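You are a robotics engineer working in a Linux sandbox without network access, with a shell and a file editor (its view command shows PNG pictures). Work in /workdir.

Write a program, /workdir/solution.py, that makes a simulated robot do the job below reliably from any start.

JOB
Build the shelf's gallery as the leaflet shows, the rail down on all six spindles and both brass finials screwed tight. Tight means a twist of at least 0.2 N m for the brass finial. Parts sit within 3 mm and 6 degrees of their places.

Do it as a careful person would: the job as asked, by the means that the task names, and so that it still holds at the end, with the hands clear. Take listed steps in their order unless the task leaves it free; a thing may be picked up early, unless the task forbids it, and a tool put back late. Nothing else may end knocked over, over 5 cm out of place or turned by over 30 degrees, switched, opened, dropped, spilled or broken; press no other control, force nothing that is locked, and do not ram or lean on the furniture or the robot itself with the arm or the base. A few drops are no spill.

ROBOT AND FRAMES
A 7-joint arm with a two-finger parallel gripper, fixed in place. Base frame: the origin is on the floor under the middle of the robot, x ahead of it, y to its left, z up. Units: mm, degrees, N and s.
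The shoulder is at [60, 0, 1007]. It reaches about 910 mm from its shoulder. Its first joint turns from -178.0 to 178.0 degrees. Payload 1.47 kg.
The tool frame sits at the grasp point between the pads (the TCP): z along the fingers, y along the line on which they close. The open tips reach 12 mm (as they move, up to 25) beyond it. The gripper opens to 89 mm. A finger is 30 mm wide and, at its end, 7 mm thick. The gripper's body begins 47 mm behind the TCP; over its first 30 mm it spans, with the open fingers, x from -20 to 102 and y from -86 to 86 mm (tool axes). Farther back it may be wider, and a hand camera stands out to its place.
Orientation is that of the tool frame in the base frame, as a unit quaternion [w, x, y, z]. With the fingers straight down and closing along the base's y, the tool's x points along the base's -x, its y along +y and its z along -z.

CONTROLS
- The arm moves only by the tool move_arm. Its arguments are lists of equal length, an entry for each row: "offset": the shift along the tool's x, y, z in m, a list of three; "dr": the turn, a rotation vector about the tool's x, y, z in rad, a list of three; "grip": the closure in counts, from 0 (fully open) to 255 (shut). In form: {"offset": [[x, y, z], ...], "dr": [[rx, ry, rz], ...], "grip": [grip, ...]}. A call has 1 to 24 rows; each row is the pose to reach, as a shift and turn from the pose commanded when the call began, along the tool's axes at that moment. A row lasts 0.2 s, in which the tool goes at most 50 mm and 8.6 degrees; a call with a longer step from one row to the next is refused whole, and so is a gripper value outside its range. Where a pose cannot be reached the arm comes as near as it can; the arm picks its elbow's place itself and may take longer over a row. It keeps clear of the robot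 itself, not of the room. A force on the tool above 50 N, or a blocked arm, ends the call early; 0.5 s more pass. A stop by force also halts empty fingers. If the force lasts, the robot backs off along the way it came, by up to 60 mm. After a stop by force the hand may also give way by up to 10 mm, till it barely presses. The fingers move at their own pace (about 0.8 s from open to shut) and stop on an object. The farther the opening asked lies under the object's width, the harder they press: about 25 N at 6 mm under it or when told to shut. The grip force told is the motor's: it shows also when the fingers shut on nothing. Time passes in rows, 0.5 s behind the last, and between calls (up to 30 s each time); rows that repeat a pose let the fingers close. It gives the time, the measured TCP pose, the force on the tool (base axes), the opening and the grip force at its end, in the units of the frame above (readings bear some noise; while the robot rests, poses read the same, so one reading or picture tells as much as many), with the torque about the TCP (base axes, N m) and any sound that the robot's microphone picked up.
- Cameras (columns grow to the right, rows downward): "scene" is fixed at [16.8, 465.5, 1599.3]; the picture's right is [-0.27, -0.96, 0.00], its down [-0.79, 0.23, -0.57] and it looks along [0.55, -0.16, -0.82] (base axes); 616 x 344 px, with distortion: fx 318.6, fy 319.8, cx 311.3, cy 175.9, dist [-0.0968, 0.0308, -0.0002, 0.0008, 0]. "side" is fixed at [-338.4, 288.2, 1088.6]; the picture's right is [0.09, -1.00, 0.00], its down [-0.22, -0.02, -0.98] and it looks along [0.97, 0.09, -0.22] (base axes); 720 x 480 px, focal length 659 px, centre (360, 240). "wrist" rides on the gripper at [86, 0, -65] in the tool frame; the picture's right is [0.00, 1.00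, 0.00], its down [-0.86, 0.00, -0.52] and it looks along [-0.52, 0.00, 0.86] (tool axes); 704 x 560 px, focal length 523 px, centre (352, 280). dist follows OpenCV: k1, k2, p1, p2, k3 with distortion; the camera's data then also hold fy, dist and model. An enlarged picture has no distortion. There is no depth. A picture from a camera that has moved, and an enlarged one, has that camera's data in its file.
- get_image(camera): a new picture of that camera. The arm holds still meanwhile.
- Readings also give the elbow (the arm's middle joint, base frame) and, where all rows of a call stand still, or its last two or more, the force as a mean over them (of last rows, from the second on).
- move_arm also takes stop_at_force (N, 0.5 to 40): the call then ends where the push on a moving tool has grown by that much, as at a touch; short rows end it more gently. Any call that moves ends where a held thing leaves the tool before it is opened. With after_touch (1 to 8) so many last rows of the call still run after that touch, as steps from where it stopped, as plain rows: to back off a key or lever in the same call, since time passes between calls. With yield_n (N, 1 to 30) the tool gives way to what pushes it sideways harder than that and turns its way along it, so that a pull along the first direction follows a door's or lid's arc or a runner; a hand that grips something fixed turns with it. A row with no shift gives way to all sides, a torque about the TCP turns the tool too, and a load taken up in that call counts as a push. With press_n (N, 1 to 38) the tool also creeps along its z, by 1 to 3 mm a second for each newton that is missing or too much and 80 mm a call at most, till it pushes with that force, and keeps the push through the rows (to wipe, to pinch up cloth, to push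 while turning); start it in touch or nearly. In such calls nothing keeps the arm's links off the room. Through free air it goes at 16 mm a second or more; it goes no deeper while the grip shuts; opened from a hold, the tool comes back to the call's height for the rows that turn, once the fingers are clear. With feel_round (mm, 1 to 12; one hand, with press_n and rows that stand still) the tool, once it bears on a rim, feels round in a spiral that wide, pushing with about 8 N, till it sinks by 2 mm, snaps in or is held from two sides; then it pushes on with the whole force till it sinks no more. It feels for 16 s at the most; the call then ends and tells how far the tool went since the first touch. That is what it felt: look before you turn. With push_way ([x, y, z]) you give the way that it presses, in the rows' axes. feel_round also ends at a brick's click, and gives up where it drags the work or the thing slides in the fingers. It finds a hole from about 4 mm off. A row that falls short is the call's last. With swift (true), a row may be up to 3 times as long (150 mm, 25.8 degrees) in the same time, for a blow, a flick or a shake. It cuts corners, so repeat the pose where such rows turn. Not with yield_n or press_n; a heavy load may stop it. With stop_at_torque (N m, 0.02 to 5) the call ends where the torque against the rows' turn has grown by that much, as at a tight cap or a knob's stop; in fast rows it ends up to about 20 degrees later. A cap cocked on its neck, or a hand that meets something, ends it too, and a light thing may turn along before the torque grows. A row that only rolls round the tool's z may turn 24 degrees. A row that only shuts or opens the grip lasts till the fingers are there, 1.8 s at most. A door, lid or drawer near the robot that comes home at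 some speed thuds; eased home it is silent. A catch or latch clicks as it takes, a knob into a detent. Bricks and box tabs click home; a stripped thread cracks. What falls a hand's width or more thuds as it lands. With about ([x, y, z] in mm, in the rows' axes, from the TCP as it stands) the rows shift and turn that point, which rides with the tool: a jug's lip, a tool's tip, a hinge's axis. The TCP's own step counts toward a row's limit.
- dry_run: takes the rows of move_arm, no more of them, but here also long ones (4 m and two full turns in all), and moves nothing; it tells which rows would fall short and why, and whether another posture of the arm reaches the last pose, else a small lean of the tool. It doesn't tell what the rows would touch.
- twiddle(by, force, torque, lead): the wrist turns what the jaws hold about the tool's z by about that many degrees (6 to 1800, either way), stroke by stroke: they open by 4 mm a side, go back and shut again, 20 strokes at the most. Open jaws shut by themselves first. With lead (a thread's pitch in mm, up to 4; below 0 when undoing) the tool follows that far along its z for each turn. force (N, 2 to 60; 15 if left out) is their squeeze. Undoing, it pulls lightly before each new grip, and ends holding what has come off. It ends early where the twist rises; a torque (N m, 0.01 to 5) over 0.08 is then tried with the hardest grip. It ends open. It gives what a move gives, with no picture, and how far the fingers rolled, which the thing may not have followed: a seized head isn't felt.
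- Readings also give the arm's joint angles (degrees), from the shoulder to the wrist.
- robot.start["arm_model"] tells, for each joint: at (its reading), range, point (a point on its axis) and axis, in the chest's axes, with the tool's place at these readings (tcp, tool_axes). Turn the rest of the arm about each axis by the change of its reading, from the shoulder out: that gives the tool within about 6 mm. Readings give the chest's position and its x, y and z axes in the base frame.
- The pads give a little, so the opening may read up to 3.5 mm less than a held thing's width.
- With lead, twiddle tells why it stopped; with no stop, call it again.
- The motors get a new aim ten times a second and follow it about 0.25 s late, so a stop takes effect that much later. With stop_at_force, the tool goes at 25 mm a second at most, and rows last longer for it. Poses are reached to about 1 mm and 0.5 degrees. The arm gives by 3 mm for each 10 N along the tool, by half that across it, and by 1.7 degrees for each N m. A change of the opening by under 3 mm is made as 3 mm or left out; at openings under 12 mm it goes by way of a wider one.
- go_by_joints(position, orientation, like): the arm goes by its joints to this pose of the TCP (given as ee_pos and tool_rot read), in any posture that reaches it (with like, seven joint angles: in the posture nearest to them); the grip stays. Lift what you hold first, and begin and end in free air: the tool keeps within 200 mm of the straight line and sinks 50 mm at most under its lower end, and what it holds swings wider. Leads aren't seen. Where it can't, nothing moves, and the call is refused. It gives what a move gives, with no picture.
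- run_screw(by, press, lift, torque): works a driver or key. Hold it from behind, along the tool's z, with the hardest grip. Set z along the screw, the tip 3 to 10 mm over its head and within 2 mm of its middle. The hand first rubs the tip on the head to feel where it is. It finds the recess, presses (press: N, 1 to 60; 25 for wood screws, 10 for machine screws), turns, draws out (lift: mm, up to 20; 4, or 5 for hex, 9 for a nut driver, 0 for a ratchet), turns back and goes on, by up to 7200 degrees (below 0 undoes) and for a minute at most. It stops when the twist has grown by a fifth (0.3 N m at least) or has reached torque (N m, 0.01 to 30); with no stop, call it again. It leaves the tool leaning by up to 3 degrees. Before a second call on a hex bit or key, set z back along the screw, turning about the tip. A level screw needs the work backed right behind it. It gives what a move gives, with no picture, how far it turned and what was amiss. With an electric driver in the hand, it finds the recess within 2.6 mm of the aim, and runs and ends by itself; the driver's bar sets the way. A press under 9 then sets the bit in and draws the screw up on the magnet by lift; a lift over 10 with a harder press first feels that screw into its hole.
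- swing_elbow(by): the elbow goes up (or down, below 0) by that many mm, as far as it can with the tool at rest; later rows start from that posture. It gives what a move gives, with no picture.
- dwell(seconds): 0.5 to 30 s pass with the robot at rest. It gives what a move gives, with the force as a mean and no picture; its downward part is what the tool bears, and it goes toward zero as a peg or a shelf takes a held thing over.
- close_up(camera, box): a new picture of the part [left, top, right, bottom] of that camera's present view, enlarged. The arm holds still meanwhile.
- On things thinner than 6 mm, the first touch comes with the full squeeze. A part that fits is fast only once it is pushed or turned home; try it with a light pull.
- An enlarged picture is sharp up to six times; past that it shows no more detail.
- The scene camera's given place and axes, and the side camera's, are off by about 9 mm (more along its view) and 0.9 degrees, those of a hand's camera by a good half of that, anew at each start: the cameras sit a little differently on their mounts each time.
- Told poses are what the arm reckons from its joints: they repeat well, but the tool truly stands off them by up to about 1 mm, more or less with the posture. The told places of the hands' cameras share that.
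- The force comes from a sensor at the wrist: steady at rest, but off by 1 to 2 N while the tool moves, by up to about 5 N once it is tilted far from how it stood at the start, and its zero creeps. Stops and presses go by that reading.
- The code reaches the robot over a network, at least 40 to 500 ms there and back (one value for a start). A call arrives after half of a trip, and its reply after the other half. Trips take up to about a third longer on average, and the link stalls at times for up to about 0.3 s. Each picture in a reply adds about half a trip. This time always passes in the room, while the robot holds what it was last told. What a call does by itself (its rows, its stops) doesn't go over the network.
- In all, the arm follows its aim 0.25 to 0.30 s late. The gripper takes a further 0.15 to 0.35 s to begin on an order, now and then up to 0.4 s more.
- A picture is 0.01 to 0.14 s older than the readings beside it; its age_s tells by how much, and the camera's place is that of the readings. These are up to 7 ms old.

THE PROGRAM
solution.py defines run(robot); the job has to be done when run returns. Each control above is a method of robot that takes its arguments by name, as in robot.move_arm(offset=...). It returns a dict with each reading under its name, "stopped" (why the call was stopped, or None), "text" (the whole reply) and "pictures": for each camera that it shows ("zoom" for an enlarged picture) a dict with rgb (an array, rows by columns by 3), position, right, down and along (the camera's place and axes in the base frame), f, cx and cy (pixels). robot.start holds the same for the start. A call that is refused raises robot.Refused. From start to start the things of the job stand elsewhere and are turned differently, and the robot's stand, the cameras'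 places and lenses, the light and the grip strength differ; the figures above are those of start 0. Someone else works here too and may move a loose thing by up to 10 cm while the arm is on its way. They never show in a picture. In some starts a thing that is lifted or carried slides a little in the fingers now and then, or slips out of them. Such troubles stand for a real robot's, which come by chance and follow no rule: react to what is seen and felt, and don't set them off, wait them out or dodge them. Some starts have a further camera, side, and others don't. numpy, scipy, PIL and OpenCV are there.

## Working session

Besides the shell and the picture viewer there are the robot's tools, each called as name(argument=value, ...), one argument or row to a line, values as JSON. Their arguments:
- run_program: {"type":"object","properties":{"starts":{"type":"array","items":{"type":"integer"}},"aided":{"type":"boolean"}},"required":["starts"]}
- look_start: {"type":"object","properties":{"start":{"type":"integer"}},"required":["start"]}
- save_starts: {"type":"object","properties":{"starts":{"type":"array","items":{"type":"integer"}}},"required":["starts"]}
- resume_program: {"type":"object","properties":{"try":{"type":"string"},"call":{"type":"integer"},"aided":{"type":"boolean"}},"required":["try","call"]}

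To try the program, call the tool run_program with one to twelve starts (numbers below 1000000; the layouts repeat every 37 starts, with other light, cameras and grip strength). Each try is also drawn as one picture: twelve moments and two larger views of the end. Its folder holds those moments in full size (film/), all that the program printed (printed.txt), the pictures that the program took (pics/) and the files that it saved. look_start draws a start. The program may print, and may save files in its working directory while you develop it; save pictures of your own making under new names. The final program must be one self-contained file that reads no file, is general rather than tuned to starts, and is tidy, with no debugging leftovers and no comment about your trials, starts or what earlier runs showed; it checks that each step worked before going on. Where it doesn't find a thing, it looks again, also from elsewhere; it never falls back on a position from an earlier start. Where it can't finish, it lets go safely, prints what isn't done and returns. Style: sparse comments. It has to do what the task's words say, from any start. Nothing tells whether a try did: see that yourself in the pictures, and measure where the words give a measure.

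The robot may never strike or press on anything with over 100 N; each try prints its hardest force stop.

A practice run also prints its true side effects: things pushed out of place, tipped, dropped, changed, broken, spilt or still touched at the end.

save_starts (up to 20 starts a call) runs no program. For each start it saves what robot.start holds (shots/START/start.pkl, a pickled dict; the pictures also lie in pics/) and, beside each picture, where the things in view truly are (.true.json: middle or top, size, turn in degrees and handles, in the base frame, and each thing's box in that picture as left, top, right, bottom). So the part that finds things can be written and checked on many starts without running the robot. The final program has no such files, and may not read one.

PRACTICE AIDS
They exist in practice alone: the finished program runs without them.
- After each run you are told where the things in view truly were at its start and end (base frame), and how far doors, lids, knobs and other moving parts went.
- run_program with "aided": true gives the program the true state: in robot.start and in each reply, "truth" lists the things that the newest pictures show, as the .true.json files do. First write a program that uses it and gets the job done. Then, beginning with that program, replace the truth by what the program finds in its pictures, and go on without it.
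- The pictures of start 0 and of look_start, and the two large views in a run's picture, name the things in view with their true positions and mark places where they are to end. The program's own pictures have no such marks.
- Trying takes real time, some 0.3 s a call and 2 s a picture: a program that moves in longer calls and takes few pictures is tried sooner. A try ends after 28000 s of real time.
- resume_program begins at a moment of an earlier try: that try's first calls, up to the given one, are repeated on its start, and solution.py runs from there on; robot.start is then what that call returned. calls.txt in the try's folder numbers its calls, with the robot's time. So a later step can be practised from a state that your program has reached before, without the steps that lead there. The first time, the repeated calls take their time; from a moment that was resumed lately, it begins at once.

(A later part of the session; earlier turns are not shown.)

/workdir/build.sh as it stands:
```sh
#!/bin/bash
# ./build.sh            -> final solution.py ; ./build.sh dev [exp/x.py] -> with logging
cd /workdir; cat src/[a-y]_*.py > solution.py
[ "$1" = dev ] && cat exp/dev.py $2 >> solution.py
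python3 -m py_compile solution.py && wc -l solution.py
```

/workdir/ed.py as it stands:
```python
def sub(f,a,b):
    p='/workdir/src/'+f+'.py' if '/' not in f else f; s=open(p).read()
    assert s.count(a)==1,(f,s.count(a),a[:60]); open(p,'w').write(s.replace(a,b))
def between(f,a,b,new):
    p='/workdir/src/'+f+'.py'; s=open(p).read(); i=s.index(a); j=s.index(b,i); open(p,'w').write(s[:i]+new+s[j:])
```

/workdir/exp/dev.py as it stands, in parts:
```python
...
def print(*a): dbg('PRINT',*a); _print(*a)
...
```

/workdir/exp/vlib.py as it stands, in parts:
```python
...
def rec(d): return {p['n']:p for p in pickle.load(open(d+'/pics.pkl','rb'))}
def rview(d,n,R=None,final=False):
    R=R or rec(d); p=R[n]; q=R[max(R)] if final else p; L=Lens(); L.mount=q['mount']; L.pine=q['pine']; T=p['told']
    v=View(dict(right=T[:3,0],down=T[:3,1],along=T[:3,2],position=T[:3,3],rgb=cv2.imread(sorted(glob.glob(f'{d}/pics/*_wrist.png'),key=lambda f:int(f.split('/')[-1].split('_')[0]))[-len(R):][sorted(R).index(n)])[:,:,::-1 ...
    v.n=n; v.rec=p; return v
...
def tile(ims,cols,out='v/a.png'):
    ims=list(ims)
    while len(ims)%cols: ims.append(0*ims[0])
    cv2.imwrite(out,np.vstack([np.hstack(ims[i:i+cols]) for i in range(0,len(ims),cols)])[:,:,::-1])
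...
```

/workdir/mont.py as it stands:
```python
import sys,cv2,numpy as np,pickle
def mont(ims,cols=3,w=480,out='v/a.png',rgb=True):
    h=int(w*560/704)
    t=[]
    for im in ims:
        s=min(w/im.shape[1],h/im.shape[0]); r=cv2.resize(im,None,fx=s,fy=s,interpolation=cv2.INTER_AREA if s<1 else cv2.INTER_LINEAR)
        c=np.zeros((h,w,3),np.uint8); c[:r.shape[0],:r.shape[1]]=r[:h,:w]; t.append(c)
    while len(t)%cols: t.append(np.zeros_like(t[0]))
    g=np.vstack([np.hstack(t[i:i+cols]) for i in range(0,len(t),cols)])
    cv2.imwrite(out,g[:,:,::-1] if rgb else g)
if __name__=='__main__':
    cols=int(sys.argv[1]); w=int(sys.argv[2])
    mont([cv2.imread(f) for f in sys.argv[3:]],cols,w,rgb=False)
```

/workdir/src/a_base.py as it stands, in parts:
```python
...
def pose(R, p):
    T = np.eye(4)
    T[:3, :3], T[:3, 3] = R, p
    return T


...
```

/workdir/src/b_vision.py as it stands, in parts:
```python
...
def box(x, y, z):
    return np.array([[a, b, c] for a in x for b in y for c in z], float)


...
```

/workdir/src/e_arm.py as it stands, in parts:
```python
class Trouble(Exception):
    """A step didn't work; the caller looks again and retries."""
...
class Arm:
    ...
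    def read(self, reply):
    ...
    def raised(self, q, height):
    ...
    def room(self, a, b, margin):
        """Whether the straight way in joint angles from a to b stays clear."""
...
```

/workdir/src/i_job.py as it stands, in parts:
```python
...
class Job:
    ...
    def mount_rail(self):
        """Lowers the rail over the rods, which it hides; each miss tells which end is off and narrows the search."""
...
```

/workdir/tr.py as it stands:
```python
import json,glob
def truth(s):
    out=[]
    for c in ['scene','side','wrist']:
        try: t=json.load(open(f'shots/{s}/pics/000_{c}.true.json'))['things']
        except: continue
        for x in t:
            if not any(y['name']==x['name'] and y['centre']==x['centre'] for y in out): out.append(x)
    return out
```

resume_program(
  try="025_start1",
  call=54,
  aided=true,
)

```text
start 1: the program ran to its end; ended at 108 s after 2 calls; force stops 0; side effects: none; picture: runs/027_start1/film.png
truly, at the start (base frame, mm): pine shelf board middle [519.0, 396.0, 791.0], turned -49.0 degrees; white gallery spindle middle [237.0, 610.0, 787.0], turned -21.0 degrees; green gallery spindle middle [302.0, 585.0, 787.0], turned -21.0 degrees; white gallery spindle middle [258.0, 666.0, 787.0], turned -21.0 degrees; gallery post middle [332.0, 621.0, 777.0], turned -155.0 degrees; white gallery spindle middle [708.0, 82.0, 787.0], turned -35.0 degrees; green gallery spindle middle [766.0, 42.0, 787.0], turned -35.0 degrees; white gallery spindle middle [742.0, 131.0, 787.0], turned -35.0 degrees; gallery post middle [879.0, 146.0, 777.0], turned 20.0 degrees; gallery rail middle [394.0, 263.0, 763.0], turned -62.0 degrees; brass finial middle [107.0, 610.0, 752.0], turned 173.0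 degrees; brass finial middle [785.0, 113.0, 761.0], turned 83.0 degrees; rail board middle [395.0, 245.0, 748.0], turned -48.0 degrees
truly, at the end (base frame, mm): pine shelf board middle [519.0, 396.0, 791.0], turned -49.0 degrees; white gallery spindle middle [237.0, 610.0, 787.0], turned -21.0 degrees; green gallery spindle middle [302.0, 585.0, 787.0], turned -21.0 degrees; white gallery spindle middle [258.0, 666.0, 787.0], turned -21.0 degrees; gallery post middle [332.0, 621.0, 777.0], turned -155.0 degrees; white gallery spindle middle [530.0, 201.0, 748.0], turned -84.0 degrees; green gallery spindle middle [766.0, 42.0, 787.0], turned -35.0 degrees; white gallery spindle middle [742.0, 131.0, 787.0], turned -35.0 degrees; gallery post middle [879.0, 146.0, 777.0], turned 20.0 degrees; gallery rail middle [394.0, 263.0, 763.0], turned -62.0 degrees; brass finial middle [107.0, 610.0, 752.0], turned 173.0 degrees; brass finial middle [783.0, 113.0, 761.0], turned 160.0 degrees; baluster board middle [768.0, 107.0, 749.0], turned -35.0 degrees; shelf leaflet middle [705.0, 563.0, 873.0], turned -35.0 degrees
<run_path>.Trouble: the arm was stopped: the held thing left the tool; the commanded pose is now the measured one
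```

```bash
cd /workdir && head -12 runs/027_start1/log.txt | cut -c1-220; grep -h "held thing left\|slipped out" runs/02[0-5]*/log.txt | grep -v "^ *!\|PRINT" | cut -c1-170; for d in runs/02[0-5]*; do grep -B3 "slipped out" $d/log.txt | grep "#" | tail -n 2 | cut -c1-120 | sed "s|^|$d|"; done
```

```text
  route [66, 79, 296, 79, 43] turn 24
JUMP [ 7.4 42.  -0.2 74.5 -0.1 63.4  7.2] -> [ 7.74 41.27 -0.71 73.51  0.27 65.12  7.  ] [707.46  81.71 872.43]
  at [ 7.4 41.2 -0.2 73.8 -0.1 64.9  7.2] [707.   81.8 871.8]
JUMP [ 7.4 41.2 -0.2 73.8 -0.1 64.9  7.2] -> [17.78 19.27 -0.27 84.83  0.09 45.85 12.  ] [ 714.79  207.14 1082.17]
  #56 go_by_joints   p [ 714.7  207.9 1083.3] F [0.2 0.4 0.3] w 0.0 the held thing left the tool; the commanded pose is now the measured one
  ! line_up the arm was stopped: the held thing left the tool; the commanded pose is now the measured one
ine 1779, in line_up
    target = self.carry(targets, rise)
  File "solution.py", line 1770, in carry
    self.arm.travel(hover)
    ~~~~~~~~~~~~~~~^^^^^^^
  File "solution.py", line 807, in travel
  #87 move_arm 8  p [413.4  96.8 791.4] F [-0.4  0.   0. ] w 0.0 stopped in row 5: the held thing left the tool; the commanded pose is now the measured one
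  #47 move_arm 8  p [413.3  96.9 829.1] F [0.  0.4 0. ] w 0.0 stopped in row 8: the held thing left the tool; the commanded pose is now the measured one
    #199 go_by_joints   p [602.6 208.2 905.7] F [0.6 3.5 1.2] w 0.0 the held thing left the tool; the commanded pose is now the measured one
    #57 go_by_joints   p [ 715.1  202.6 1106. ] F [-2.7 -0.8  8.4] w 0.0 the held thing left the tool; the commanded pose is now the measured one
    #457 go_by_joints   p [103.3 537.3 856.3] F [-0.3  0.2  0.3] w 0.0 the held thing left the tool; the commanded pose is now the measured one
  #367 move_arm 8  p [551.4 141.5 828.7] F [ 0.2 -0.5 -0.2] w 0.0 stopped in row 8: the held thing left the tool; the commanded pose is now the measured one
        #427 go_by_joints   p [100.9 569.5 851.1] F [-1.4 -0.9  0.2] w 0.0 the held thing left the tool; the commanded pose is now the measured one
runs/021_start29  #86 move_arm 2  p [412.7  96.7 773.8] F [ 0.  -0.1  1.1] w 22.0 
runs/021_start29  #87 move_arm 8  p [413.4  96.8 791.4] F [-0.4  0.   0. ] w 0.0 stopped in row 5: the held thing left the tool; the com
runs/022_start29  #46 move_arm 2  p [413.4  96.7 774.1] F [-0.2 -0.3  1.4] w 22.0 
runs/022_start29  #47 move_arm 8  p [413.3  96.9 829.1] F [0.  0.4 0. ] w 0.0 stopped in row 8: the held thing left the tool; the comman
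runs/025_start7  #366 move_arm 2  p [551.8 141.8 773.8] F [ 0.7 -0.7 -0.1] w 24.9 
runs/025_start7  #367 move_arm 8  p [551.4 141.5 828.7] F [ 0.2 -0.5 -0.2] w 0.0 stopped in row 8: the held thing left the tool; the co
```

```bash
cd /workdir && cat > /tmp/e.py <<'E'
from ed import *
between('e_arm','        for height in (115, 150, 200, 290) if',"        raise Trouble('no clear way","""        heights = (115, 150, 200, 290) if self.load is None else (55, 70, 85, 100, 120, 150, 200, 290)
        stages = {}
        # The lowest way that is clear; a degree of lift at the shoulder raises its middle by about 15 mm.
        for height, lift in sorted(box(heights, (0, 3, 7, 15, 30), [0])[:, :2].tolist(), key=lambda o: o[0] + 16 * o[1]):
            if height not in stages:
                a, b = (self.raised(q, self.space.table + height) for q in (self.q, goal))
                stages[height] = [a, b] if self.room(self.q, a, 12) and self.room(b, goal, 12) else []
            way = stages[height]
            if way and lift:
                way = [way[0], np.mean(way, 0) - [0, lift, 0, 0, 0, lift, 0], way[1]]
            if way and all(self.room(a, b, 12) for a, b in zip(way, way[1:])):
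                return way + [goal]
""")
E
python3 /tmp/e.py; grep -n "^def box" -A4 src/*.py; cat > exp/x.py <<'E'
def main(job): job.mount_rail()
E
python3 resume.py 025_start30 254 exp/x.py 253
```

```text
src/b_vision.py:105:def box(x, y, z):
src/b_vision.py-106-    return np.array([[a, b, c] for a in x for b in y for c in z], float)
src/b_vision.py-107-
src/b_vision.py-108-
src/b_vision.py-109-def ring(r, z, n=48):
--
src/d_space.py:21:def box_distance(points, low, high):
src/d_space.py-22-    d = np.maximum(low - points, points - high)
src/d_space.py-23-    return np.linalg.norm(np.maximum(d, 0), axis=-1) + np.minimum(d.max(-1), 0)
src/d_space.py-24-
src/d_space.py-25-
src/d_space.py:26:def box_edges(corners, step):
src/d_space.py-27-    low, high = corners.min(0), corners.max(0)
src/d_space.py-28-    spans = [np.linspace(a, b, int((b - a) / step) + 2) for a, b in zip(low, high)]
src/d_space.py-29-    return np.vstack([box(*[spans[k] if k == axis else (low[k], high[k]) for k in range(3)]) for axis in range(3)])
src/d_space.py-30-
2191 solution.py
```

resume_program(
  try="025_start30",
  call=253,
  aided=true,
)

```text
start 30: the program ran to its end; ended at 520 s after 27 calls; force stops 0; side effects: none; picture: runs/028_start30/film.png
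truly, at the start (base frame, mm): pine shelf board middle [415.0, 435.0, 791.0], turned -37.0 degrees; white gallery spindle middle [101.0, 624.0, 787.0], turned -47.0 degrees; green gallery spindle middle [149.0, 573.0, 787.0], turned -47.0 degrees; white gallery spindle middle [145.0, 665.0, 787.0], turned -47.0 degrees; gallery post middle [-5.0, 548.0, 768.0], turned -45.0 degrees; white gallery spindle middle [527.0, 137.0, 787.0], turned -41.0 degrees; green gallery spindle middle [580.0, 91.0, 787.0], turned -41.0 degrees; white gallery spindle middle [567.0, 182.0, 787.0], turned -41.0 degrees; gallery post middle [756.0, 178.0, 768.0], turned 23.0 degrees; gallery rail middle [276.0, 309.0, 763.0], turned -41.0 degrees; brass finial middle [62.0, 674.0, 754.0], turned 122.0 degrees; brass finial middle [606.0, 64.0, 761.0], turned 74.0 degrees; rail board middle [276.0, 309.0, 748.0], turned -41.0 degrees; shelf leaflet middle [566.0, 660.0, 873.0], turned -35.0 degrees; baluster board middle [590.0, 155.0, 749.0], turned -41.0 degrees
truly, at the end (base frame, mm): pine shelf board middle [415.0, 435.0, 791.0], turned -37.0 degrees; white gallery spindle middle [373.0, 424.0, 790.0], turned -83.0 degrees; green gallery spindle middle [332.0, 455.0, 790.0], turned -70.0 degrees; white gallery spindle middle [291.0, 487.0, 790.0], turned -68.0 degrees; gallery post middle [249.0, 518.0, 790.0], turned -68.0 degrees; white gallery spindle middle [498.0, 329.0, 790.0], turned -33.0 degrees; green gallery spindle middle [456.0, 360.0, 790.0], turned -17.0 degrees; white gallery spindle middle [415.0, 392.0, 790.0], turned -2.0 degrees; gallery post middle [539.0, 297.0, 790.0], turned 47.0 degrees; gallery rail middle [394.0, 408.0, 825.0], turned -37.0 degrees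; brass finial middle [62.0, 674.0, 754.0], turned 122.0 degrees; brass finial middle [657.0, 5.0, 752.0], turned -123.0 degrees; shelf leaflet middle [566.0, 660.0, 873.0], turned -35.0 degrees; baluster board middle [590.0, 156.0, 749.0], turned -41.0 degrees; rail board middle [276.0, 309.0, 748.0], turned -41.0 degrees
```

```bash
cd /workdir && W=150 ./lg 028_start30 | head -40
```

```text
> mount_rail
< measure_hold False rail hold [ 0.04 -0.07 17.8 ] pitch 0.0 
< track_shelf True share 1.00 d [0.   0.32 0.  ] r [ 0.    0.   -0.09] [255] 
#256 1  p [394.6 409.6 879. ] F [-0.3  0.4 -0.1] w 22.0 
#257 8 {'sf': 4} p [395.  409.3 865.9] F [ 0.  -0.4  0.3] w 22.0 stopped in row 8: TOUCH
rods [-0.03 -0.46 22.46 -0.03  0.25 21.77] [True, True]
#258 5 {'sf': 15} p [394.8 408.9 881.7] F [-0.1  0.1 -0.5] w 22.0 
< measure_hold False rail hold [ 0.05 -0.08 17.8 ] pitch 0.0 
#260 1  p [393.5 410.5 879.4] F [ 0.   0.7 -0.3] w 22.0 
#261 8 {'sf': 4} p [393.9 410.2 866.2] F [ 0.  -0.4  0.5] w 22.0 stopped in row 8: TOUCH
rods [ 1.4  -0.59 22.7   1.4   0.3  22.14] [True, True]
#262 5 {'sf': 15} p [393.2 410.8 882.4] F [ 0.   0.2 -0.8] w 22.0 
< measure_hold False rail hold [ 0.05 -0.07 17.69] pitch 0.1 
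#264 1  p [396.9 408.3 878.6] F [-0.2 -0.1 -0.2] w 22.0 
#265 8 {'sf': 4} p [396.2 408.3 866.7] F [-0.1  0.   0.7] w 22.0 stopped in row 8: TOUCH
rods [-1.61 -0.6  23.68 -1.61  0.41 22.37] [True, True]
#266 5 {'sf': 15} p [396.  407.8 881.7] F [-0.1  0.3 -0.6] w 22.0 
< measure_hold False rail hold [ 0.05 -0.08 17.69] pitch 0.1 
#268 1  p [393.5 407.6 878.8] F [ 0.3  0.  -0.6] w 22.0 
#269 8 {'sf': 4} p [393.5 407.7 861.9] F [ 0.   0.3 -0.4] w 22.0 
rods [ 0.17  1.49 19.08  0.16  2.59 17.39] [np.False_, np.False_]
#270 12 {'sf': 8} p [394.3 408.5 843.7] F [-0.8 -0.7  5.9] w 22.0 
#271 2  p [394.2 408.5 843.8] F [-0.1  0.3  0.6] w 29.2 
#272 4  p [393.5 407.8 896. ] F [-0.2  0.1 -0.1] w 29.2 
< track_shelf True share 0.67 d [-0.22 -0.1   0.01] r [0.   0.   0.16] [274, 276, 278] 
< audit None seated [0, 1, 2, 3, 4, 5, 6, 7] railed True capped set() 
END calls 280 pics 8 real 52 cpu 1
```

```bash
cd /workdir && cat > sm <<'E'
#!/bin/bash
# sm RUNNUMBER : troubles and retries of each start
for d in /workdir/runs/$1_*; do echo "== $(basename $d) $(grep END $d/log.txt) rods:$(grep -c ' rods \[' $d/log.txt) press:$(grep -c press_n $d/log.txt) feel:$(grep -c feel_round $d/log.txt) restage:$(grep -c '> restage' $d/log.txt) astray:$(grep -c 'measure_hold True' $d/log.txt) high:$(grep -o 'route \[.*\]' $d/log.txt | grep -o '[0-9]\+' | sort -n | tail -1)"; grep -n "PRINT\|Error" $d/log.txt | sed 's/PRINT //; s/looking again: //; s/; the commanded pose.*//' | cut -c1-110 | tr '\n' '|'; echo; done
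E
chmod +x sm; ./build.sh dev
```

```text
2177 solution.py
```

run_program(
  starts=[39,40,41,42,43,45,46,47,48,50,51,52],
  aided=true,
)

```text
start 39: the program ran to its end; ended at 954 s after 375 calls; force stops 0; side effects: none; picture: runs/029_start39/film.png
truly, at the start (base frame, mm): pine shelf board middle [404.0, 399.0, 791.0], turned -44.0 degrees; white gallery spindle middle [14.0, 576.0, 787.0], turned -50.0 degrees; green gallery spindle middle [59.0, 522.0, 787.0], turned -50.0 degrees; white gallery spindle middle [60.0, 614.0, 787.0], turned -50.0 degrees; gallery post middle [243.0, 662.0, 768.0], turned -75.0 degrees; white gallery spindle middle [574.0, 155.0, 787.0], turned -77.0 degrees; green gallery spindle middle [589.0, 86.0, 787.0], turned -77.0 degrees; white gallery spindle middle [632.0, 168.0, 787.0], turned -77.0 degrees; gallery post middle [727.0, 168.0, 777.0], turned 115.0 degrees; gallery rail middle [285.0, 346.0, 763.0], turned 137.0 degrees; brass finial middle [163.0, 693.0, 752.0], turned 62.0 degrees; brass finial middle [412.0, 87.0, 752.0], turned 35.0 degrees; baluster board middle [635.0, 133.0, 749.0], turned -77.0 degrees; rail board middle [299.0, 317.0, 748.0], turned -46.0 degrees
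truly, at the end (base frame, mm): pine shelf board middle [403.0, 396.0, 791.0], turned -44.0 degrees; white gallery spindle middle [359.0, 389.0, 790.0], turned -94.0 degrees; green gallery spindle middle [323.0, 425.0, 790.0], turned -79.0 degrees; white gallery spindle middle [286.0, 461.0, 790.0], turned -64.0 degrees; gallery post middle [248.0, 498.0, 790.0], turned -97.0 degrees; white gallery spindle middle [471.0, 280.0, 790.0], turned -77.0 degrees; green gallery spindle middle [434.0, 317.0, 790.0], turned -47.0 degrees; white gallery spindle middle [397.0, 352.0, 790.0], turned -47.0 degrees; gallery post middle [509.0, 243.0, 790.0], turned 132.0 degrees; gallery rail middle [378.0, 371.0, 825.0], turned 136.0 degrees; brass finial middle [248.0, 498.0, 847.0], turned -52.0 degrees; brass finial middle [508.0, 244.0, 847.0], turned -92.0 degrees; baluster board middle [635.0, 132.0, 749.0], turned -77.0 degrees; rail board middle [299.0, 317.0, 748.0], turned -46.0 degrees; shelf leaflet middle [564.0, 597.0, 873.0], turned -43.0 degrees
looking again: the post is not where it was
the gallery is built

start 40: the program ran to its end; ended at 977 s after 365 calls; force stops 0; side effects: none; picture: runs/029_start40/film.png
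truly, at the start (base frame, mm): pine shelf board middle [451.0, 250.0, 791.0], turned -44.0 degrees; white gallery spindle middle [162.0, 453.0, 787.0], turned -45.0 degrees; green gallery spindle middle [212.0, 403.0, 787.0], turned -45.0 degrees; white gallery spindle middle [205.0, 495.0, 787.0], turned -45.0 degrees; gallery post middle [188.0, 565.0, 768.0], turned 41.0 degrees; white gallery spindle middle [619.0, -39.0, 787.0], turned -37.0 degrees; green gallery spindle middle [674.0, -81.0, 787.0], turned -37.0 degrees; white gallery spindle middle [655.0, 9.0, 787.0], turned -37.0 degrees; gallery post middle [770.0, 106.0, 768.0], turned 129.0 degrees; gallery rail middle [361.0, 136.0, 763.0], turned -49.0 degrees; brass finial middle [266.0, 598.0, 752.0], turned 59.0 degrees; brass finial middle [730.0, 149.0, 752.0], turned 99.0 degrees; spindle board middle [226.0, 467.0, 749.0], turned -45.0 degrees; shelf leaflet middle [588.0, 533.0, 873.0], turned -60.0 degrees; rail board middle [361.0, 136.0, 748.0], turned -49.0 degrees
truly, at the end (base frame, mm): pine shelf board middle [451.0, 249.0, 791.0], turned -44.0 degrees; white gallery spindle middle [334.0, 314.0, 790.0], turned -44.0 degrees; green gallery spindle middle [371.0, 277.0, 790.0], turned -88.0 degrees; white gallery spindle middle [409.0, 241.0, 790.0], turned -89.0 degrees; gallery post middle [295.0, 349.0, 790.0], turned 40.0 degrees; white gallery spindle middle [521.0, 134.0, 790.0], turned -22.0 degrees; green gallery spindle middle [483.0, 169.0, 790.0], turned 1.0 degrees; white gallery spindle middle [446.0, 206.0, 790.0], turned -6.0 degrees; gallery post middle [559.0, 98.0, 790.0], turned 174.0 degrees; gallery rail middle [428.0, 223.0, 825.0], turned -44.0 degrees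; brass finial middle [295.0, 350.0, 847.0], turned 6.0 degrees; brass finial middle [558.0, 98.0, 847.0], turned -2.0 degrees; spindle board middle [226.0, 467.0, 749.0], turned -45.0 degrees; rail board middle [361.0, 136.0, 748.0], turned -49.0 degrees; shelf leaflet middle [588.0, 533.0, 873.0], turned -60.0 degrees
the gallery is built

start 41: the program ran to its end; ended at 1079 s after 425 calls; force stops 0; side effects: none; picture: runs/029_start41/film.png
truly, at the start (base frame, mm): pine shelf board middle [549.0, 353.0, 791.0], turned -43.0 degrees; white gallery spindle middle [187.0, 532.0, 787.0], turned -51.0 degrees; green gallery spindle middle [232.0, 478.0, 787.0], turned -51.0 degrees; white gallery spindle middle [234.0, 570.0, 787.0], turned -51.0 degrees; gallery post middle [276.0, 397.0, 768.0], turned 49.0 degrees; white gallery spindle middle [691.0, -26.0, 787.0], turned -12.0 degrees; green gallery spindle middle [760.0, -40.0, 787.0], turned -12.0 degrees; white gallery spindle middle [704.0, 33.0, 787.0], turned -12.0 degrees; gallery post middle [792.0, 2.0, 777.0], turned -111.0 degrees; gallery rail middle [485.0, 257.0, 751.0], turned 132.0 degrees; brass finial middle [355.0, 660.0, 752.0], turned 22.0 degrees; brass finial middle [706.0, 127.0, 761.0], turned -120.0 degrees; spindle board middle [252.0, 540.0, 749.0], turned -51.0 degrees; rail board middle [438.0, 226.0, 748.0], turned -45.0 degrees
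truly, at the end (base frame, mm): pine shelf board middle [543.0, 350.0, 791.0], turned -44.0 degrees; white gallery spindle middle [500.0, 343.0, 790.0], turned -95.0 degrees; green gallery spindle middle [463.0, 380.0, 790.0], turned -80.0 degrees; white gallery spindle middle [425.0, 415.0, 790.0], turned -50.0 degrees; gallery post middle [387.0, 451.0, 790.0], turned 35.0 degrees; white gallery spindle middle [538.0, 307.0, 790.0], turned 18.0 degrees; green gallery spindle middle [576.0, 271.0, 790.0], turned 18.0 degrees; white gallery spindle middle [613.0, 235.0, 790.0], turned 4.0 degrees; gallery post middle [651.0, 199.0, 790.0], turned -80.0 degrees; gallery rail middle [520.0, 325.0, 825.0], turned 136.0 degrees; brass finial middle [388.0, 451.0, 847.0], turned 59.0 degrees; brass finial middle [651.0, 199.0, 847.0], turned -19.0 degrees; spindle board middle [252.0, 540.0, 749.0], turned -51.0 degrees; rail board middle [438.0, 226.0, 748.0], turned -45.0 degrees
looking again: a white spindle is missing
the gallery is built

start 42: the program ran to its end; ended at 891 s after 532 calls; force stops 0; side effects: none; picture: runs/029_start42/film.png
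truly, at the start (base frame, mm): pine shelf board middle [471.0, 345.0, 791.0], turned -46.0 degrees; white gallery spindle middle [95.0, 512.0, 787.0], turned -54.0 degrees; green gallery spindle middle [136.0, 456.0, 787.0], turned -54.0 degrees; white gallery spindle middle [143.0, 548.0, 787.0], turned -54.0 degrees; gallery post middle [227.0, 582.0, 777.0], turned -143.0 degrees; white gallery spindle middle [603.0, 81.0, 787.0], turned -50.0 degrees; green gallery spindle middle [648.0, 28.0, 787.0], turned -50.0 degrees; white gallery spindle middle [648.0, 120.0, 787.0], turned -50.0 degrees; gallery post middle [839.0, 113.0, 768.0], turned 97.0 degrees; gallery rail middle [325.0, 253.0, 761.0], turned -62.0 degrees; brass finial middle [177.0, 653.0, 754.0], turned 137.0 degrees; brass finial middle [734.0, 127.0, 761.0], turned -118.0 degrees; spindle board middle [160.0, 516.0, 749.0], turned -54.0 degrees; rail board middle [372.0, 227.0, 748.0], turned -42.0 degrees
truly, at the end (base frame, mm): pine shelf board middle [471.0, 344.0, 791.0], turned -46.0 degrees; white gallery spindle middle [428.0, 339.0, 790.0], turned -99.0 degrees; green gallery spindle middle [392.0, 376.0, 790.0], turned -88.0 degrees; white gallery spindle middle [356.0, 414.0, 790.0], turned -56.0 degrees; gallery post middle [319.0, 450.0, 790.0], turned -146.0 degrees; white gallery spindle middle [603.0, 81.0, 787.0], turned -50.0 degrees; green gallery spindle middle [648.0, 28.0, 787.0], turned -50.0 degrees; white gallery spindle middle [648.0, 120.0, 787.0], turned -50.0 degrees; gallery post middle [839.0, 113.0, 768.0], turned 97.0 degrees; gallery rail middle [325.0, 253.0, 761.0], turned -62.0 degrees; brass finial middle [177.0, 653.0, 754.0], turned 137.0 degrees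; brass finial middle [734.0, 127.0, 761.0], turned -118.0 degrees; spindle board middle [160.0, 516.0, 749.0], turned -54.0 degrees; rail board middle [372.0, 227.0, 748.0], turned -42.0 degrees
looking again: a white spindle is missing
looking again: a white spindle is missing
looking again: a white spindle is missing
looking again: a white spindle is missing
looking again: a white spindle is missing
looking again: a white spindle is missing
looking again: a white spindle is missing
not done: white spindle 5 is not in its place; green spindle 6 is not in its place; white spindle 7 is not in its place; post 8 is not in its place; the rail is not down; finial 1 is not tight; finial 2 is not tight

start 43: the program ran to its end; ended at 942 s after 371 calls; force stops 0; side effects: none; picture: runs/029_start43/film.png
truly, at the start (base frame, mm): pine shelf board middle [438.0, 384.0, 791.0], turned -40.0 degrees; white gallery spindle middle [95.0, 580.0, 787.0], turned -57.0 degrees; green gallery spindle middle [132.0, 521.0, 787.0], turned -57.0 degrees; white gallery spindle middle [145.0, 612.0, 787.0], turned -57.0 degrees; gallery post middle [182.0, 531.0, 777.0], turned -64.0 degrees; white gallery spindle middle [573.0, 120.0, 787.0], turned -42.0 degrees; green gallery spindle middle [625.0, 74.0, 787.0], turned -42.0 degrees; white gallery spindle middle [613.0, 165.0, 787.0], turned -42.0 degrees; gallery post middle [653.0, 106.0, 777.0], turned 121.0 degrees; gallery rail middle [394.0, 137.0, 760.0], turned -55.0 degrees; brass finial middle [141.0, 738.0, 752.0], turned -71.0 degrees; brass finial middle [775.0, 157.0, 752.0], turned 109.0 degrees; rail board middle [314.0, 275.0, 748.0], turned -50.0 degrees; spindle board middle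 [160.0, 580.0, 749.0], turned -57.0 degrees
truly, at the end (base frame, mm): pine shelf board middle [438.0, 382.0, 791.0], turned -40.0 degrees; white gallery spindle middle [396.0, 371.0, 790.0], turned -96.0 degrees; green gallery spindle middle [356.0, 404.0, 790.0], turned -83.0 degrees; white gallery spindle middle [316.0, 438.0, 790.0], turned -52.0 degrees; gallery post middle [276.0, 471.0, 790.0], turned -73.0 degrees; white gallery spindle middle [516.0, 271.0, 790.0], turned -36.0 degrees; green gallery spindle middle [476.0, 305.0, 790.0], turned -9.0 degrees; white gallery spindle middle [436.0, 338.0, 790.0], turned -21.0 degrees; gallery post middle [556.0, 238.0, 790.0], turned 133.0 degrees; gallery rail middle [416.0, 355.0, 825.0], turned -40.0 degrees; brass finial middle [276.0, 471.0, 847.0], turned -47.0 degrees; brass finial middle [556.0, 238.0, 847.0], turned -55.0 degrees; baluster board middle [636.0, 138.0, 749.0], turned -42.0 degrees; shelf leaflet middle [680.0, 534.0, 873.0], turned -58.0 degrees; rail board middle [314.0, 275.0, 748.0], turned -50.0 degrees
the gallery is built

start 45: the program ran to its end; ended at 1280 s after 508 calls; force stops 0; side effects: none; picture: runs/029_start45/film.png
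truly, at the start (base frame, mm): pine shelf board middle [519.0, 454.0, 791.0], turned -48.0 degrees; white gallery spindle middle [198.0, 629.0, 787.0], turned -45.0 degrees; green gallery spindle middle [247.0, 580.0, 787.0], turned -45.0 degrees; white gallery spindle middle [240.0, 672.0, 787.0], turned -45.0 degrees; gallery post middle [117.0, 598.0, 751.0], turned 135.0 degrees; white gallery spindle middle [630.0, 162.0, 787.0], turned -64.0 degrees; green gallery spindle middle [660.0, 99.0, 787.0], turned -64.0 degrees; white gallery spindle middle [684.0, 188.0, 787.0], turned -64.0 degrees; gallery post middle [787.0, 123.0, 777.0], turned -163.0 degrees; gallery rail middle [384.0, 319.0, 763.0], turned -49.0 degrees; brass finial middle [196.0, 709.0, 752.0], turned -134.0 degrees; brass finial middle [615.0, 246.0, 752.0], turned -105.0 degrees; rail board middle [384.0, 319.0, 748.0], turned -49.0 degrees
truly, at the end (base frame, mm): pine shelf board middle [513.0, 456.0, 791.0], turned -48.0 degrees; white gallery spindle middle [469.0, 452.0, 790.0], turned -78.0 degrees; green gallery spindle middle [435.0, 492.0, 790.0], turned -63.0 degrees; white gallery spindle middle [400.0, 530.0, 790.0], turned -63.0 degrees; gallery post middle [365.0, 568.0, 790.0], turned -86.0 degrees; white gallery spindle middle [574.0, 337.0, 790.0], turned -66.0 degrees; green gallery spindle middle [539.0, 376.0, 790.0], turned -35.0 degrees; white gallery spindle middle [504.0, 414.0, 790.0], turned -35.0 degrees; gallery post middle [609.0, 298.0, 790.0], turned -150.0 degrees; gallery rail middle [487.0, 434.0, 825.0], turned -48.0 degrees; brass finial middle [365.0, 568.0, 847.0], turned 87.0 degrees; brass finial middle [609.0, 298.0, 847.0], turned -116.0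 degrees; spindle board middle [258.0, 645.0, 749.0], turned -46.0 degrees; rail board middle [384.0, 319.0, 748.0], turned -49.0 degrees
truly, parts that move: work light switch turns from -10 (shut) to 10 (open) degrees: -10 at the start, -10 to -10 on the way, -10 at the end
looking again: the post is not where it was
looking again: the finial is not tight
looking again: the arm was stopped: fell short
the gallery is built

start 46: the program ran to its end; ended at 962 s after 351 calls; force stops 0; side effects: none; picture: runs/029_start46/film.png
truly, at the start (base frame, mm): pine shelf board middle [456.0, 241.0, 791.0], turned -43.0 degrees; white gallery spindle middle [171.0, 519.0, 787.0], turned -68.0 degrees; green gallery spindle middle [197.0, 455.0, 787.0], turned -68.0 degrees; white gallery spindle middle [227.0, 542.0, 787.0], turned -68.0 degrees; gallery post middle [174.0, 341.0, 768.0], turned 123.0 degrees; white gallery spindle middle [613.0, -17.0, 787.0], turned -37.0 degrees; green gallery spindle middle [669.0, -60.0, 787.0], turned -37.0 degrees; white gallery spindle middle [649.0, 31.0, 787.0], turned -37.0 degrees; gallery post middle [747.0, 68.0, 777.0], turned 114.0 degrees; gallery rail middle [340.0, 144.0, 763.0], turned -44.0 degrees; brass finial middle [110.0, 492.0, 752.0], turned -180.0 degrees; brass finial middle [541.0, -38.0, 752.0], turned 44.0 degrees; rail board middle [340.0, 144.0, 748.0], turned -44.0 degrees; shelf leaflet middle [676.0, 456.0, 873.0], turned -37.0 degrees; spindle board middle [235.0, 508.0, 749.0], turned -68.0 degrees
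truly, at the end (base frame, mm): pine shelf board middle [454.0, 237.0, 791.0], turned -43.0 degrees; white gallery spindle middle [411.0, 229.0, 790.0], turned -111.0 degrees; green gallery spindle middle [374.0, 265.0, 790.0], turned -110.0 degrees; white gallery spindle middle [335.0, 300.0, 790.0], turned -35.0 degrees; gallery post middle [297.0, 336.0, 790.0], turned 115.0 degrees; white gallery spindle middle [525.0, 123.0, 790.0], turned -21.0 degrees; green gallery spindle middle [488.0, 158.0, 790.0], turned -28.0 degrees; white gallery spindle middle [450.0, 194.0, 790.0], turned -13.0 degrees; gallery post middle [564.0, 87.0, 790.0], turned 114.0 degrees; gallery rail middle [431.0, 212.0, 825.0], turned -43.0 degrees; brass finial middle [297.0, 336.0, 847.0], turned 45.0 degrees; brass finial middle [564.0, 87.0, 847.0], turned -38.0 degrees; baluster board middle [674.0, 5.0, 749.0], turned -37.0 degrees; rail board middle [340.0, 144.0, 748.0], turned -44.0 degrees; shelf leaflet middle [676.0, 456.0, 873.0], turned -37.0 degrees
the gallery is built

start 47: the program ran to its end; ended at 1072 s after 403 calls; force stops 0; side effects: none; picture: runs/029_start47/film.png
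truly, at the start (base frame, mm): pine shelf board middle [409.0, 408.0, 791.0], turned -37.0 degrees; white gallery spindle middle [105.0, 651.0, 787.0], turned -36.0 degrees; green gallery spindle middle [162.0, 610.0, 787.0], turned -36.0 degrees; white gallery spindle middle [140.0, 699.0, 787.0], turned -36.0 degrees; gallery post middle [49.0, 583.0, 768.0], turned -144.0 degrees; white gallery spindle middle [576.0, 160.0, 787.0], turned -44.0 degrees; green gallery spindle middle [627.0, 111.0, 787.0], turned -44.0 degrees; white gallery spindle middle [618.0, 203.0, 787.0], turned -44.0 degrees; gallery post middle [590.0, 18.0, 768.0], turned -161.0 degrees; gallery rail middle [170.0, 348.0, 751.0], turned 129.0 degrees; brass finial middle [211.0, 617.0, 761.0], turned -98.0 degrees; brass finial middle [530.0, 39.0, 752.0], turned 23.0 degrees; baluster board middle [640.0, 175.0, 749.0], turned -44.0 degrees; rail board middle [300.0, 286.0, 748.0], turned -45.0 degrees
truly, at the end (base frame, mm): pine shelf board middle [408.0, 409.0, 791.0], turned -37.0 degrees; white gallery spindle middle [284.0, 459.0, 790.0], turned -48.0 degrees; green gallery spindle middle [325.0, 428.0, 790.0], turned -55.0 degrees; white gallery spindle middle [366.0, 397.0, 790.0], turned -75.0 degrees; gallery post middle [242.0, 490.0, 790.0], turned -178.0 degrees; white gallery spindle middle [491.0, 303.0, 790.0], turned -37.0 degrees; green gallery spindle middle [449.0, 334.0, 790.0], turned -21.0 degrees; white gallery spindle middle [408.0, 366.0, 790.0], turned -7.0 degrees; gallery post middle [532.0, 271.0, 790.0], turned -134.0 degrees; gallery rail middle [388.0, 381.0, 825.0], turned 143.0 degrees; brass finial middle [242.0, 490.0, 847.0], turned 27.0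 degrees; brass finial middle [532.0, 271.0, 847.0], turned 62.0 degrees; baluster board middle [640.0, 175.0, 749.0], turned -44.0 degrees; shelf leaflet middle [646.0, 545.0, 873.0], turned -60.0 degrees; rail board middle [300.0, 286.0, 748.0], turned -45.0 degrees
the gallery is built

start 48: the program ran to its end; ended at 1461 s after 575 calls; force stops 0; side effects: none; picture: runs/029_start48/film.png
truly, at the start (base frame, mm): pine shelf board middle [477.0, 398.0, 791.0], turned 137.0 degrees; white gallery spindle middle [150.0, 637.0, 787.0], turned -51.0 degrees; green gallery spindle middle [194.0, 583.0, 787.0], turned -51.0 degrees; white gallery spindle middle [196.0, 675.0, 787.0], turned -51.0 degrees; gallery post middle [268.0, 662.0, 777.0], turned 121.0 degrees; white gallery spindle middle [653.0, 135.0, 787.0], turned -39.0 degrees; green gallery spindle middle [708.0, 91.0, 787.0], turned -39.0 degrees; white gallery spindle middle [691.0, 181.0, 787.0], turned -39.0 degrees; gallery post middle [771.0, 129.0, 777.0], turned 133.0 degrees; gallery rail middle [253.0, 365.0, 763.0], turned 130.0 degrees; brass finial middle [105.0, 546.0, 752.0], turned -150.0 degrees; brass finial middle [740.0, 306.0, 752.0], turned -60.0 degrees; baluster board middle [715.0, 156.0, 749.0], turned -39.0 degrees; rail board middle [353.0, 313.0, 748.0], turned -37.0 degrees
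truly, at the end (base frame, mm): pine shelf board middle [471.0, 398.0, 791.0], turned 137.0 degrees; white gallery spindle middle [475.0, 442.0, 790.0], turned -80.0 degrees; green gallery spindle middle [438.0, 477.0, 790.0], turned -80.0 degrees; white gallery spindle middle [399.0, 512.0, 790.0], turned -64.0 degrees; gallery post middle [361.0, 547.0, 790.0], turned 108.0 degrees; white gallery spindle middle [514.0, 407.0, 790.0], turned -5.0 degrees; green gallery spindle middle [552.0, 371.0, 790.0], turned -21.0 degrees; white gallery spindle middle [590.0, 336.0, 790.0], turned -18.0 degrees; gallery post middle [629.0, 301.0, 790.0], turned 145.0 degrees; gallery rail middle [495.0, 423.0, 825.0], turned 137.0 degrees; brass finial middle [361.0, 547.0, 847.0], turned -55.0 degrees; brass finial middle [628.0, 300.0, 847.0], turned -86.0 degrees; baluster board middle [715.0, 156.0, 749.0], turned -39.0 degrees
looking again: the shelf is not where it was
looking again: the finial is not tight
looking again: the arm was stopped: fell short
looking again: the shelf is not to be found
looking again: the shelf is not to be found
looking again: the shelf is not to be found
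looking again: the shelf is not to be found
not done: the rail is not down; finial 1 is not tight; finial 2 is not tight

start 50: the program ran to its end; ended at 1542 s after 686 calls; force stops 0; side effects: none; picture: runs/029_start50/film.png
truly, at the start (base frame, mm): pine shelf board middle [414.0, 420.0, 791.0], turned -46.0 degrees; white gallery spindle middle [76.0, 595.0, 787.0], turned -48.0 degrees; green gallery spindle middle [123.0, 543.0, 787.0], turned -48.0 degrees; white gallery spindle middle [121.0, 635.0, 787.0], turned -48.0 degrees; gallery post middle [240.0, 701.0, 768.0], turned -79.0 degrees; white gallery spindle middle [662.0, 219.0, 787.0], turned -35.0 degrees; green gallery spindle middle [720.0, 179.0, 787.0], turned -35.0 degrees; white gallery spindle middle [696.0, 268.0, 787.0], turned -35.0 degrees; gallery post middle [542.0, 175.0, 768.0], turned -91.0 degrees; gallery rail middle [320.0, 314.0, 763.0], turned -45.0 degrees; brass finial middle [278.0, 754.0, 752.0], turned -37.0 degrees; brass finial middle [679.0, 84.0, 752.0], turned 0.0 degrees; rail board middle [320.0, 314.0, 748.0], turned -45.0 degrees; baluster board middle [722.0, 244.0, 749.0], turned -35.0 degrees
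truly, at the end (base frame, mm): pine shelf board middle [413.0, 416.0, 791.0], turned -46.0 degrees; white gallery spindle middle [370.0, 411.0, 790.0], turned -77.0 degrees; green gallery spindle middle [334.0, 448.0, 790.0], turned -78.0 degrees; white gallery spindle middle [299.0, 486.0, 790.0], turned -63.0 degrees; gallery post middle [263.0, 524.0, 790.0], turned -85.0 degrees; white gallery spindle middle [477.0, 298.0, 790.0], turned -32.0 degrees; green gallery spindle middle [442.0, 335.0, 790.0], turned -90.0 degrees; white gallery spindle middle [406.0, 373.0, 790.0], turned -22.0 degrees; gallery post middle [513.0, 260.0, 790.0], turned -40.0 degrees; gallery rail middle [388.0, 392.0, 825.0], turned -47.0 degrees; brass finial middle [262.0, 524.0, 847.0], turned 108.0 degrees; brass finial middle [513.0, 260.0, 847.0], turned -4.0 degrees; spindle board middle [140.0, 606.0, 749.0], turned -48.0 degrees; rail board middle [312.0, 321.0, 748.0], turned -44.0 degrees
looking again: the green spindle does not go in
looking again: the arm was stopped: stopped in row 6: the held thing left the tool; the commanded pose is now the measured one
looking again: the green spindle is not where it was
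looking again: the arm was stopped: the held thing left the tool; the commanded pose is now the measured one
looking again: the post does not go in
the gallery is built

start 51: the program ran to its end; ended at 1007 s after 356 calls; force stops 0; side effects: none; picture: runs/029_start51/film.png
truly, at the start (base frame, mm): pine shelf board middle [562.0, 361.0, 791.0], turned -42.0 degrees; white gallery spindle middle [184.0, 553.0, 787.0], turned -68.0 degrees; green gallery spindle middle [211.0, 488.0, 787.0], turned -68.0 degrees; white gallery spindle middle [240.0, 576.0, 787.0], turned -68.0 degrees; gallery post middle [208.0, 523.0, 777.0], turned -152.0 degrees; white gallery spindle middle [648.0, -7.0, 787.0], turned -42.0 degrees; green gallery spindle middle [699.0, -54.0, 787.0], turned -42.0 degrees; white gallery spindle middle [688.0, 38.0, 787.0], turned -42.0 degrees; gallery post middle [830.0, 161.0, 768.0], turned -178.0 degrees; gallery rail middle [440.0, 239.0, 761.0], turned 120.0 degrees; brass finial middle [321.0, 669.0, 752.0], turned 29.0 degrees; brass finial middle [809.0, 14.0, 761.0], turned -178.0 degrees; rail board middle [478.0, 223.0, 748.0], turned -44.0 degrees
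truly, at the end (base frame, mm): pine shelf board middle [559.0, 361.0, 791.0], turned -42.0 degrees; white gallery spindle middle [516.0, 354.0, 790.0], turned -108.0 degrees; green gallery spindle middle [477.0, 388.0, 790.0], turned -93.0 degrees; white gallery spindle middle [439.0, 423.0, 790.0], turned -60.0 degrees; gallery post middle [400.0, 458.0, 790.0], turned -180.0 degrees; white gallery spindle middle [632.0, 248.0, 790.0], turned -26.0 degrees; green gallery spindle middle [593.0, 284.0, 790.0], turned -11.0 degrees; white gallery spindle middle [554.0, 318.0, 790.0], turned -11.0 degrees; gallery post middle [670.0, 214.0, 790.0], turned -156.0 degrees; gallery rail middle [536.0, 336.0, 825.0], turned 138.0 degrees; brass finial middle [401.0, 458.0, 847.0], turned 31.0 degrees; brass finial middle [670.0, 213.0, 847.0], turned 38.0 degrees; spindle board middle [248.0, 542.0, 749.0], turned -68.0 degrees; shelf leaflet middle [655.0, 625.0, 873.0], turned -37.0 degrees; rail board middle [478.0, 223.0, 748.0], turned -44.0 degrees
the gallery is built

start 52: the program ran to its end; ended at 972 s after 380 calls; force stops 0; side effects: none; picture: runs/029_start52/film.png
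truly, at the start (base frame, mm): pine shelf board middle [503.0, 304.0, 791.0], turned -39.0 degrees; white gallery spindle middle [171.0, 468.0, 787.0], turned -47.0 degrees; green gallery spindle middle [218.0, 417.0, 787.0], turned -47.0 degrees; white gallery spindle middle [215.0, 509.0, 787.0], turned -47.0 degrees; gallery post middle [301.0, 490.0, 777.0], turned -148.0 degrees; white gallery spindle middle [637.0, 13.0, 787.0], turned -58.0 degrees; green gallery spindle middle [674.0, -47.0, 787.0], turned -58.0 degrees; white gallery spindle middle [688.0, 44.0, 787.0], turned -58.0 degrees; gallery post middle [764.0, 196.0, 768.0], turned -162.0 degrees; gallery rail middle [416.0, 179.0, 763.0], turned -40.0 degrees; brass finial middle [310.0, 633.0, 752.0], turned 127.0 degrees; brass finial middle [720.0, -7.0, 761.0], turned -89.0 degrees; rail board middle [416.0, 179.0, 748.0], turned -40.0 degrees; baluster board middle [703.0, 12.0, 749.0], turned -58.0 degrees
truly, at the end (base frame, mm): pine shelf board middle [499.0, 304.0, 791.0], turned -39.0 degrees; white gallery spindle middle [457.0, 294.0, 790.0], turned -87.0 degrees; green gallery spindle middle [416.0, 327.0, 790.0], turned -89.0 degrees; white gallery spindle middle [376.0, 359.0, 790.0], turned -102.0 degrees; gallery post middle [336.0, 392.0, 790.0], turned -151.0 degrees; white gallery spindle middle [577.0, 195.0, 790.0], turned -37.0 degrees; green gallery spindle middle [538.0, 228.0, 790.0], turned -38.0 degrees; white gallery spindle middle [497.0, 261.0, 790.0], turned -22.0 degrees; gallery post middle [618.0, 162.0, 790.0], turned 175.0 degrees; gallery rail middle [477.0, 278.0, 825.0], turned -39.0 degrees; brass finial middle [336.0, 392.0, 847.0], turned -9.0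 degrees; brass finial middle [618.0, 162.0, 847.0], turned -22.0 degrees; spindle board middle [235.0, 480.0, 749.0], turned -47.0 degrees; shelf leaflet middle [605.0, 516.0, 873.0], turned -52.0 degrees; rail board middle [416.0, 179.0, 748.0], turned -40.0 degrees
looking again: a white spindle is missing
the gallery is built
```

```bash
cd /workdir; ./sm 029
```

```text
== 029_start39 END calls 373 pics 104 real 1377 cpu 91 rods:1 press:2 feel:0 restage:2 astray:0 high:124
144:the post is not where it was|287:the gallery is built|
== 029_start40 END calls 363 pics 95 real 1418 cpu 73 rods:1 press:7 feel:1 restage:2 astray:0 high:124
290:the gallery is built|
== 029_start41 END calls 425 pics 123 real 1464 cpu 100 rods:3 press:2 feel:0 restage:2 astray:0 high:149
168:a white spindle is missing|319:the gallery is built|
== 029_start42 END calls 530 pics 238 real 1067 cpu 307 rods:0 press:2 feel:0 restage:0 astray:0 high:124
104:a white spindle is missing|119:a white spindle is missing|133:a white spindle is missing|147:a white spindle is missing|161:a white spindle is missing|175:a white spindle is missing|189:a white spindle is missing|191:not done: white spindle 5 is not in its place; green spindle 6 is not in its place; white spindle 7 is not|
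== 029_start43 END calls 371 pics 100 real 1342 cpu 78 rods:1 press:4 feel:0 restage:3 astray:0 high:124
298:the gallery is built|
== 029_start45 END calls 504 pics 148 real 1671 cpu 120 rods:1 press:2 feel:0 restage:5 astray:0 high:124
144:the post is not where it was|282:the finial is not tight|297:the arm was stopped: fell short|383:the gallery is built|
== 029_start46 END calls 351 pics 96 real 1451 cpu 68 rods:1 press:2 feel:0 restage:2 astray:0 high:207
279:the gallery is built|
== 029_start47 END calls 403 pics 112 real 1509 cpu 112 rods:1 press:7 feel:0 restage:3 astray:0 high:124
324:the gallery is built|
== 029_start48 END calls 571 pics 188 real 1882 cpu 222 rods:1 press:2 feel:0 restage:3 astray:0 high:204
182:the shelf is not where it was|332:the finial is not tight|348:the arm was stopped: fell short|359:the shelf is not to be found|365:the shelf is not to be found|371:the shelf is not to be found|377:the shelf is not to be found|379:not done: the rail is not down; finial 1 is not tight; finial 2 is not tight|
== 029_start50 END calls 680 pics 182 real 2017 cpu 247 rods:11 press:10 feel:1 restage:4 astray:4 high:149
148:the green spindle does not go in|190:the arm was stopped: stopped in row 6: the held thing left the tool|202:the green spindle is not where it was|263:the arm was stopped: the held thing left the tool|342:the post does not go in|561:the gallery is built|
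== 029_start51 END calls 356 pics 93 real 1434 cpu 65 rods:1 press:5 feel:0 restage:2 astray:0 high:124
277:the gallery is built|
== 029_start52 END calls 380 pics 108 real 1388 cpu 86 rods:1 press:3 feel:0 restage:2 astray:0 high:124
146:a white spindle is missing|288:the gallery is built|
```

```bash
cd /workdir; for s in 42 41 52; do echo == $s; grep "take_stock" runs/029_start$s/log.txt | head -3 | sed 's/white spindle/W/g; s/green spindle/G/g; s/^ *< take_stock None//' | cut -c1-520; done; cat > /tmp/a.py <<'E'
exec(open('exp/vlib.py').read())
d='runs/029_start42'; R=rec(d); ns=sorted(R); print(ns[:16]); print(R[ns[20]]['top'])
tile([cv2.resize(rview(d,n,R).rgb,None,fx=.5,fy=.5) for n in ns[:12]],4)
E
python3 /tmp/a.py
```

```text
== 42
 table 739.0 rail T[326.  253.4 758.9] z[ 0.05 -0.03  1.  ] boards 1 leaflet True parts G@[137.  456.1 785.9]/0 post@[228.1 583.1 776.5]/0 finial@[177.  652.8 750.2]/142 W@[144.4 548.3 786.7]/0 W@[ 95.9 512.8 786.8]/0 71s
 table 739.0 rail T[326.4 253.3 759.8] z[ 0.05 -0.03  1.  ] boards 1 leaflet True parts post@[228.  582.4 776.5]/0 G@[137.  455.7 787.1]/0 finial@[177.1 652.4 749.9]/142 W@[144.3 547.8 786.8]/0 W@[ 95.7 512.4 787. ]/0 28s
 table 739.0 rail T[326.3 253.4 759.7] z[-0.06  0.03 -1.  ] boards 1 leaflet True parts G@[137.2 455.7 787. ]/0 post@[227.8 582.5 777.2]/0 finial@[177.2 652.3 750.4]/143 W@[144.5 547.7 787.1]/0 W@[ 96.1 512.4 787.1]/0 25s
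== 41
 table 740.3 rail T[484.6 255.4 750.7] z[0.36 0.32 0.88] boards 3 leaflet True parts post@[791.4   1.6 778. ]/0 G@[758.9 -40.5 787.6]/0 G@[231.5 476.  789. ]/1 post@[275.  395.7 768.8]/1 finial@[703.4 123.7 761.6]/91 finial@[351.8 658.  753.6]/78 W@[690.4 -26.1 788.2]/0 W@[233.  568.6 788.3]/1 W@[702.9  32.7 788.6]/0 W@[187.  530.  788.3]/1 88s
 table 740.3 rail T[436.5 222.3 763.2] z[0.04 0.04 1.  ] boards 3 leaflet True parts G@[758.9 -40.5 787.6]/0 G@[231.6 476.2 787.8]/1 post@[791.3   1.6 779.2]/1 post@[274.9 395.7 768.5]/1 finial@[703.5 123.6 761.8]/92 finial@[352.4 658.4 753. ]/80 W@[232.9 568.7 788. ]/0 W@[703.1  32.3 788.5]/0 W@[690.4 -26.3 789.4]/1 W@[186.4 530.2 787.5]/0 24s
 table 740.3 rail T[436.5 222.3 762.8] z[0.07 0.07 0.99] boards 3 leaflet True parts finial@[698.6 126.5 761.4]/90 finial@[351.8 658.  752.3]/78 W@[186.6 530.1 787.7]/0 W@[133.6 764.3 790.6]/9 18s
== 52
 table 740.0 rail T[414.8 179.  763.9] z[-0.01 -0.   -1.  ] boards 3 leaflet True parts G@[218.1 416.9 787.7]/1 post@[762.4 195.8 769.1]/0 G@[673.  -46.9 788.4]/0 post@[300.  489.7 778. ]/1 finial@[719.1 -10.  762.3]/92 finial@[311.2 630.4 753.9]/80 W@[636.3  12.7 788.6]/0 W@[687.2  44.2 788.7]/0 W@[214.6 508.9 788.4]/0 W@[170.3 468.2 787.1]/0 105s
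 table 740.0 rail T[414.4 178.7 761.7] z[-0.02 -0.03 -1.  ] boards 3 leaflet True parts finial@[723.4 -10.  761. ]/92 finial@[311.5 630.8 752.9]/79 W@[170.3 468.6 787.9]/0 51s
[3, 5, 7, 9, 11, 13, 15, 17, 19, 21, 23, 25, 27, 29, 31, 33]
[[-132.87  537.81]
 [ 493.04  188.14]
 [ 769.14  682.36]
 [ 143.23 1032.03]]
```

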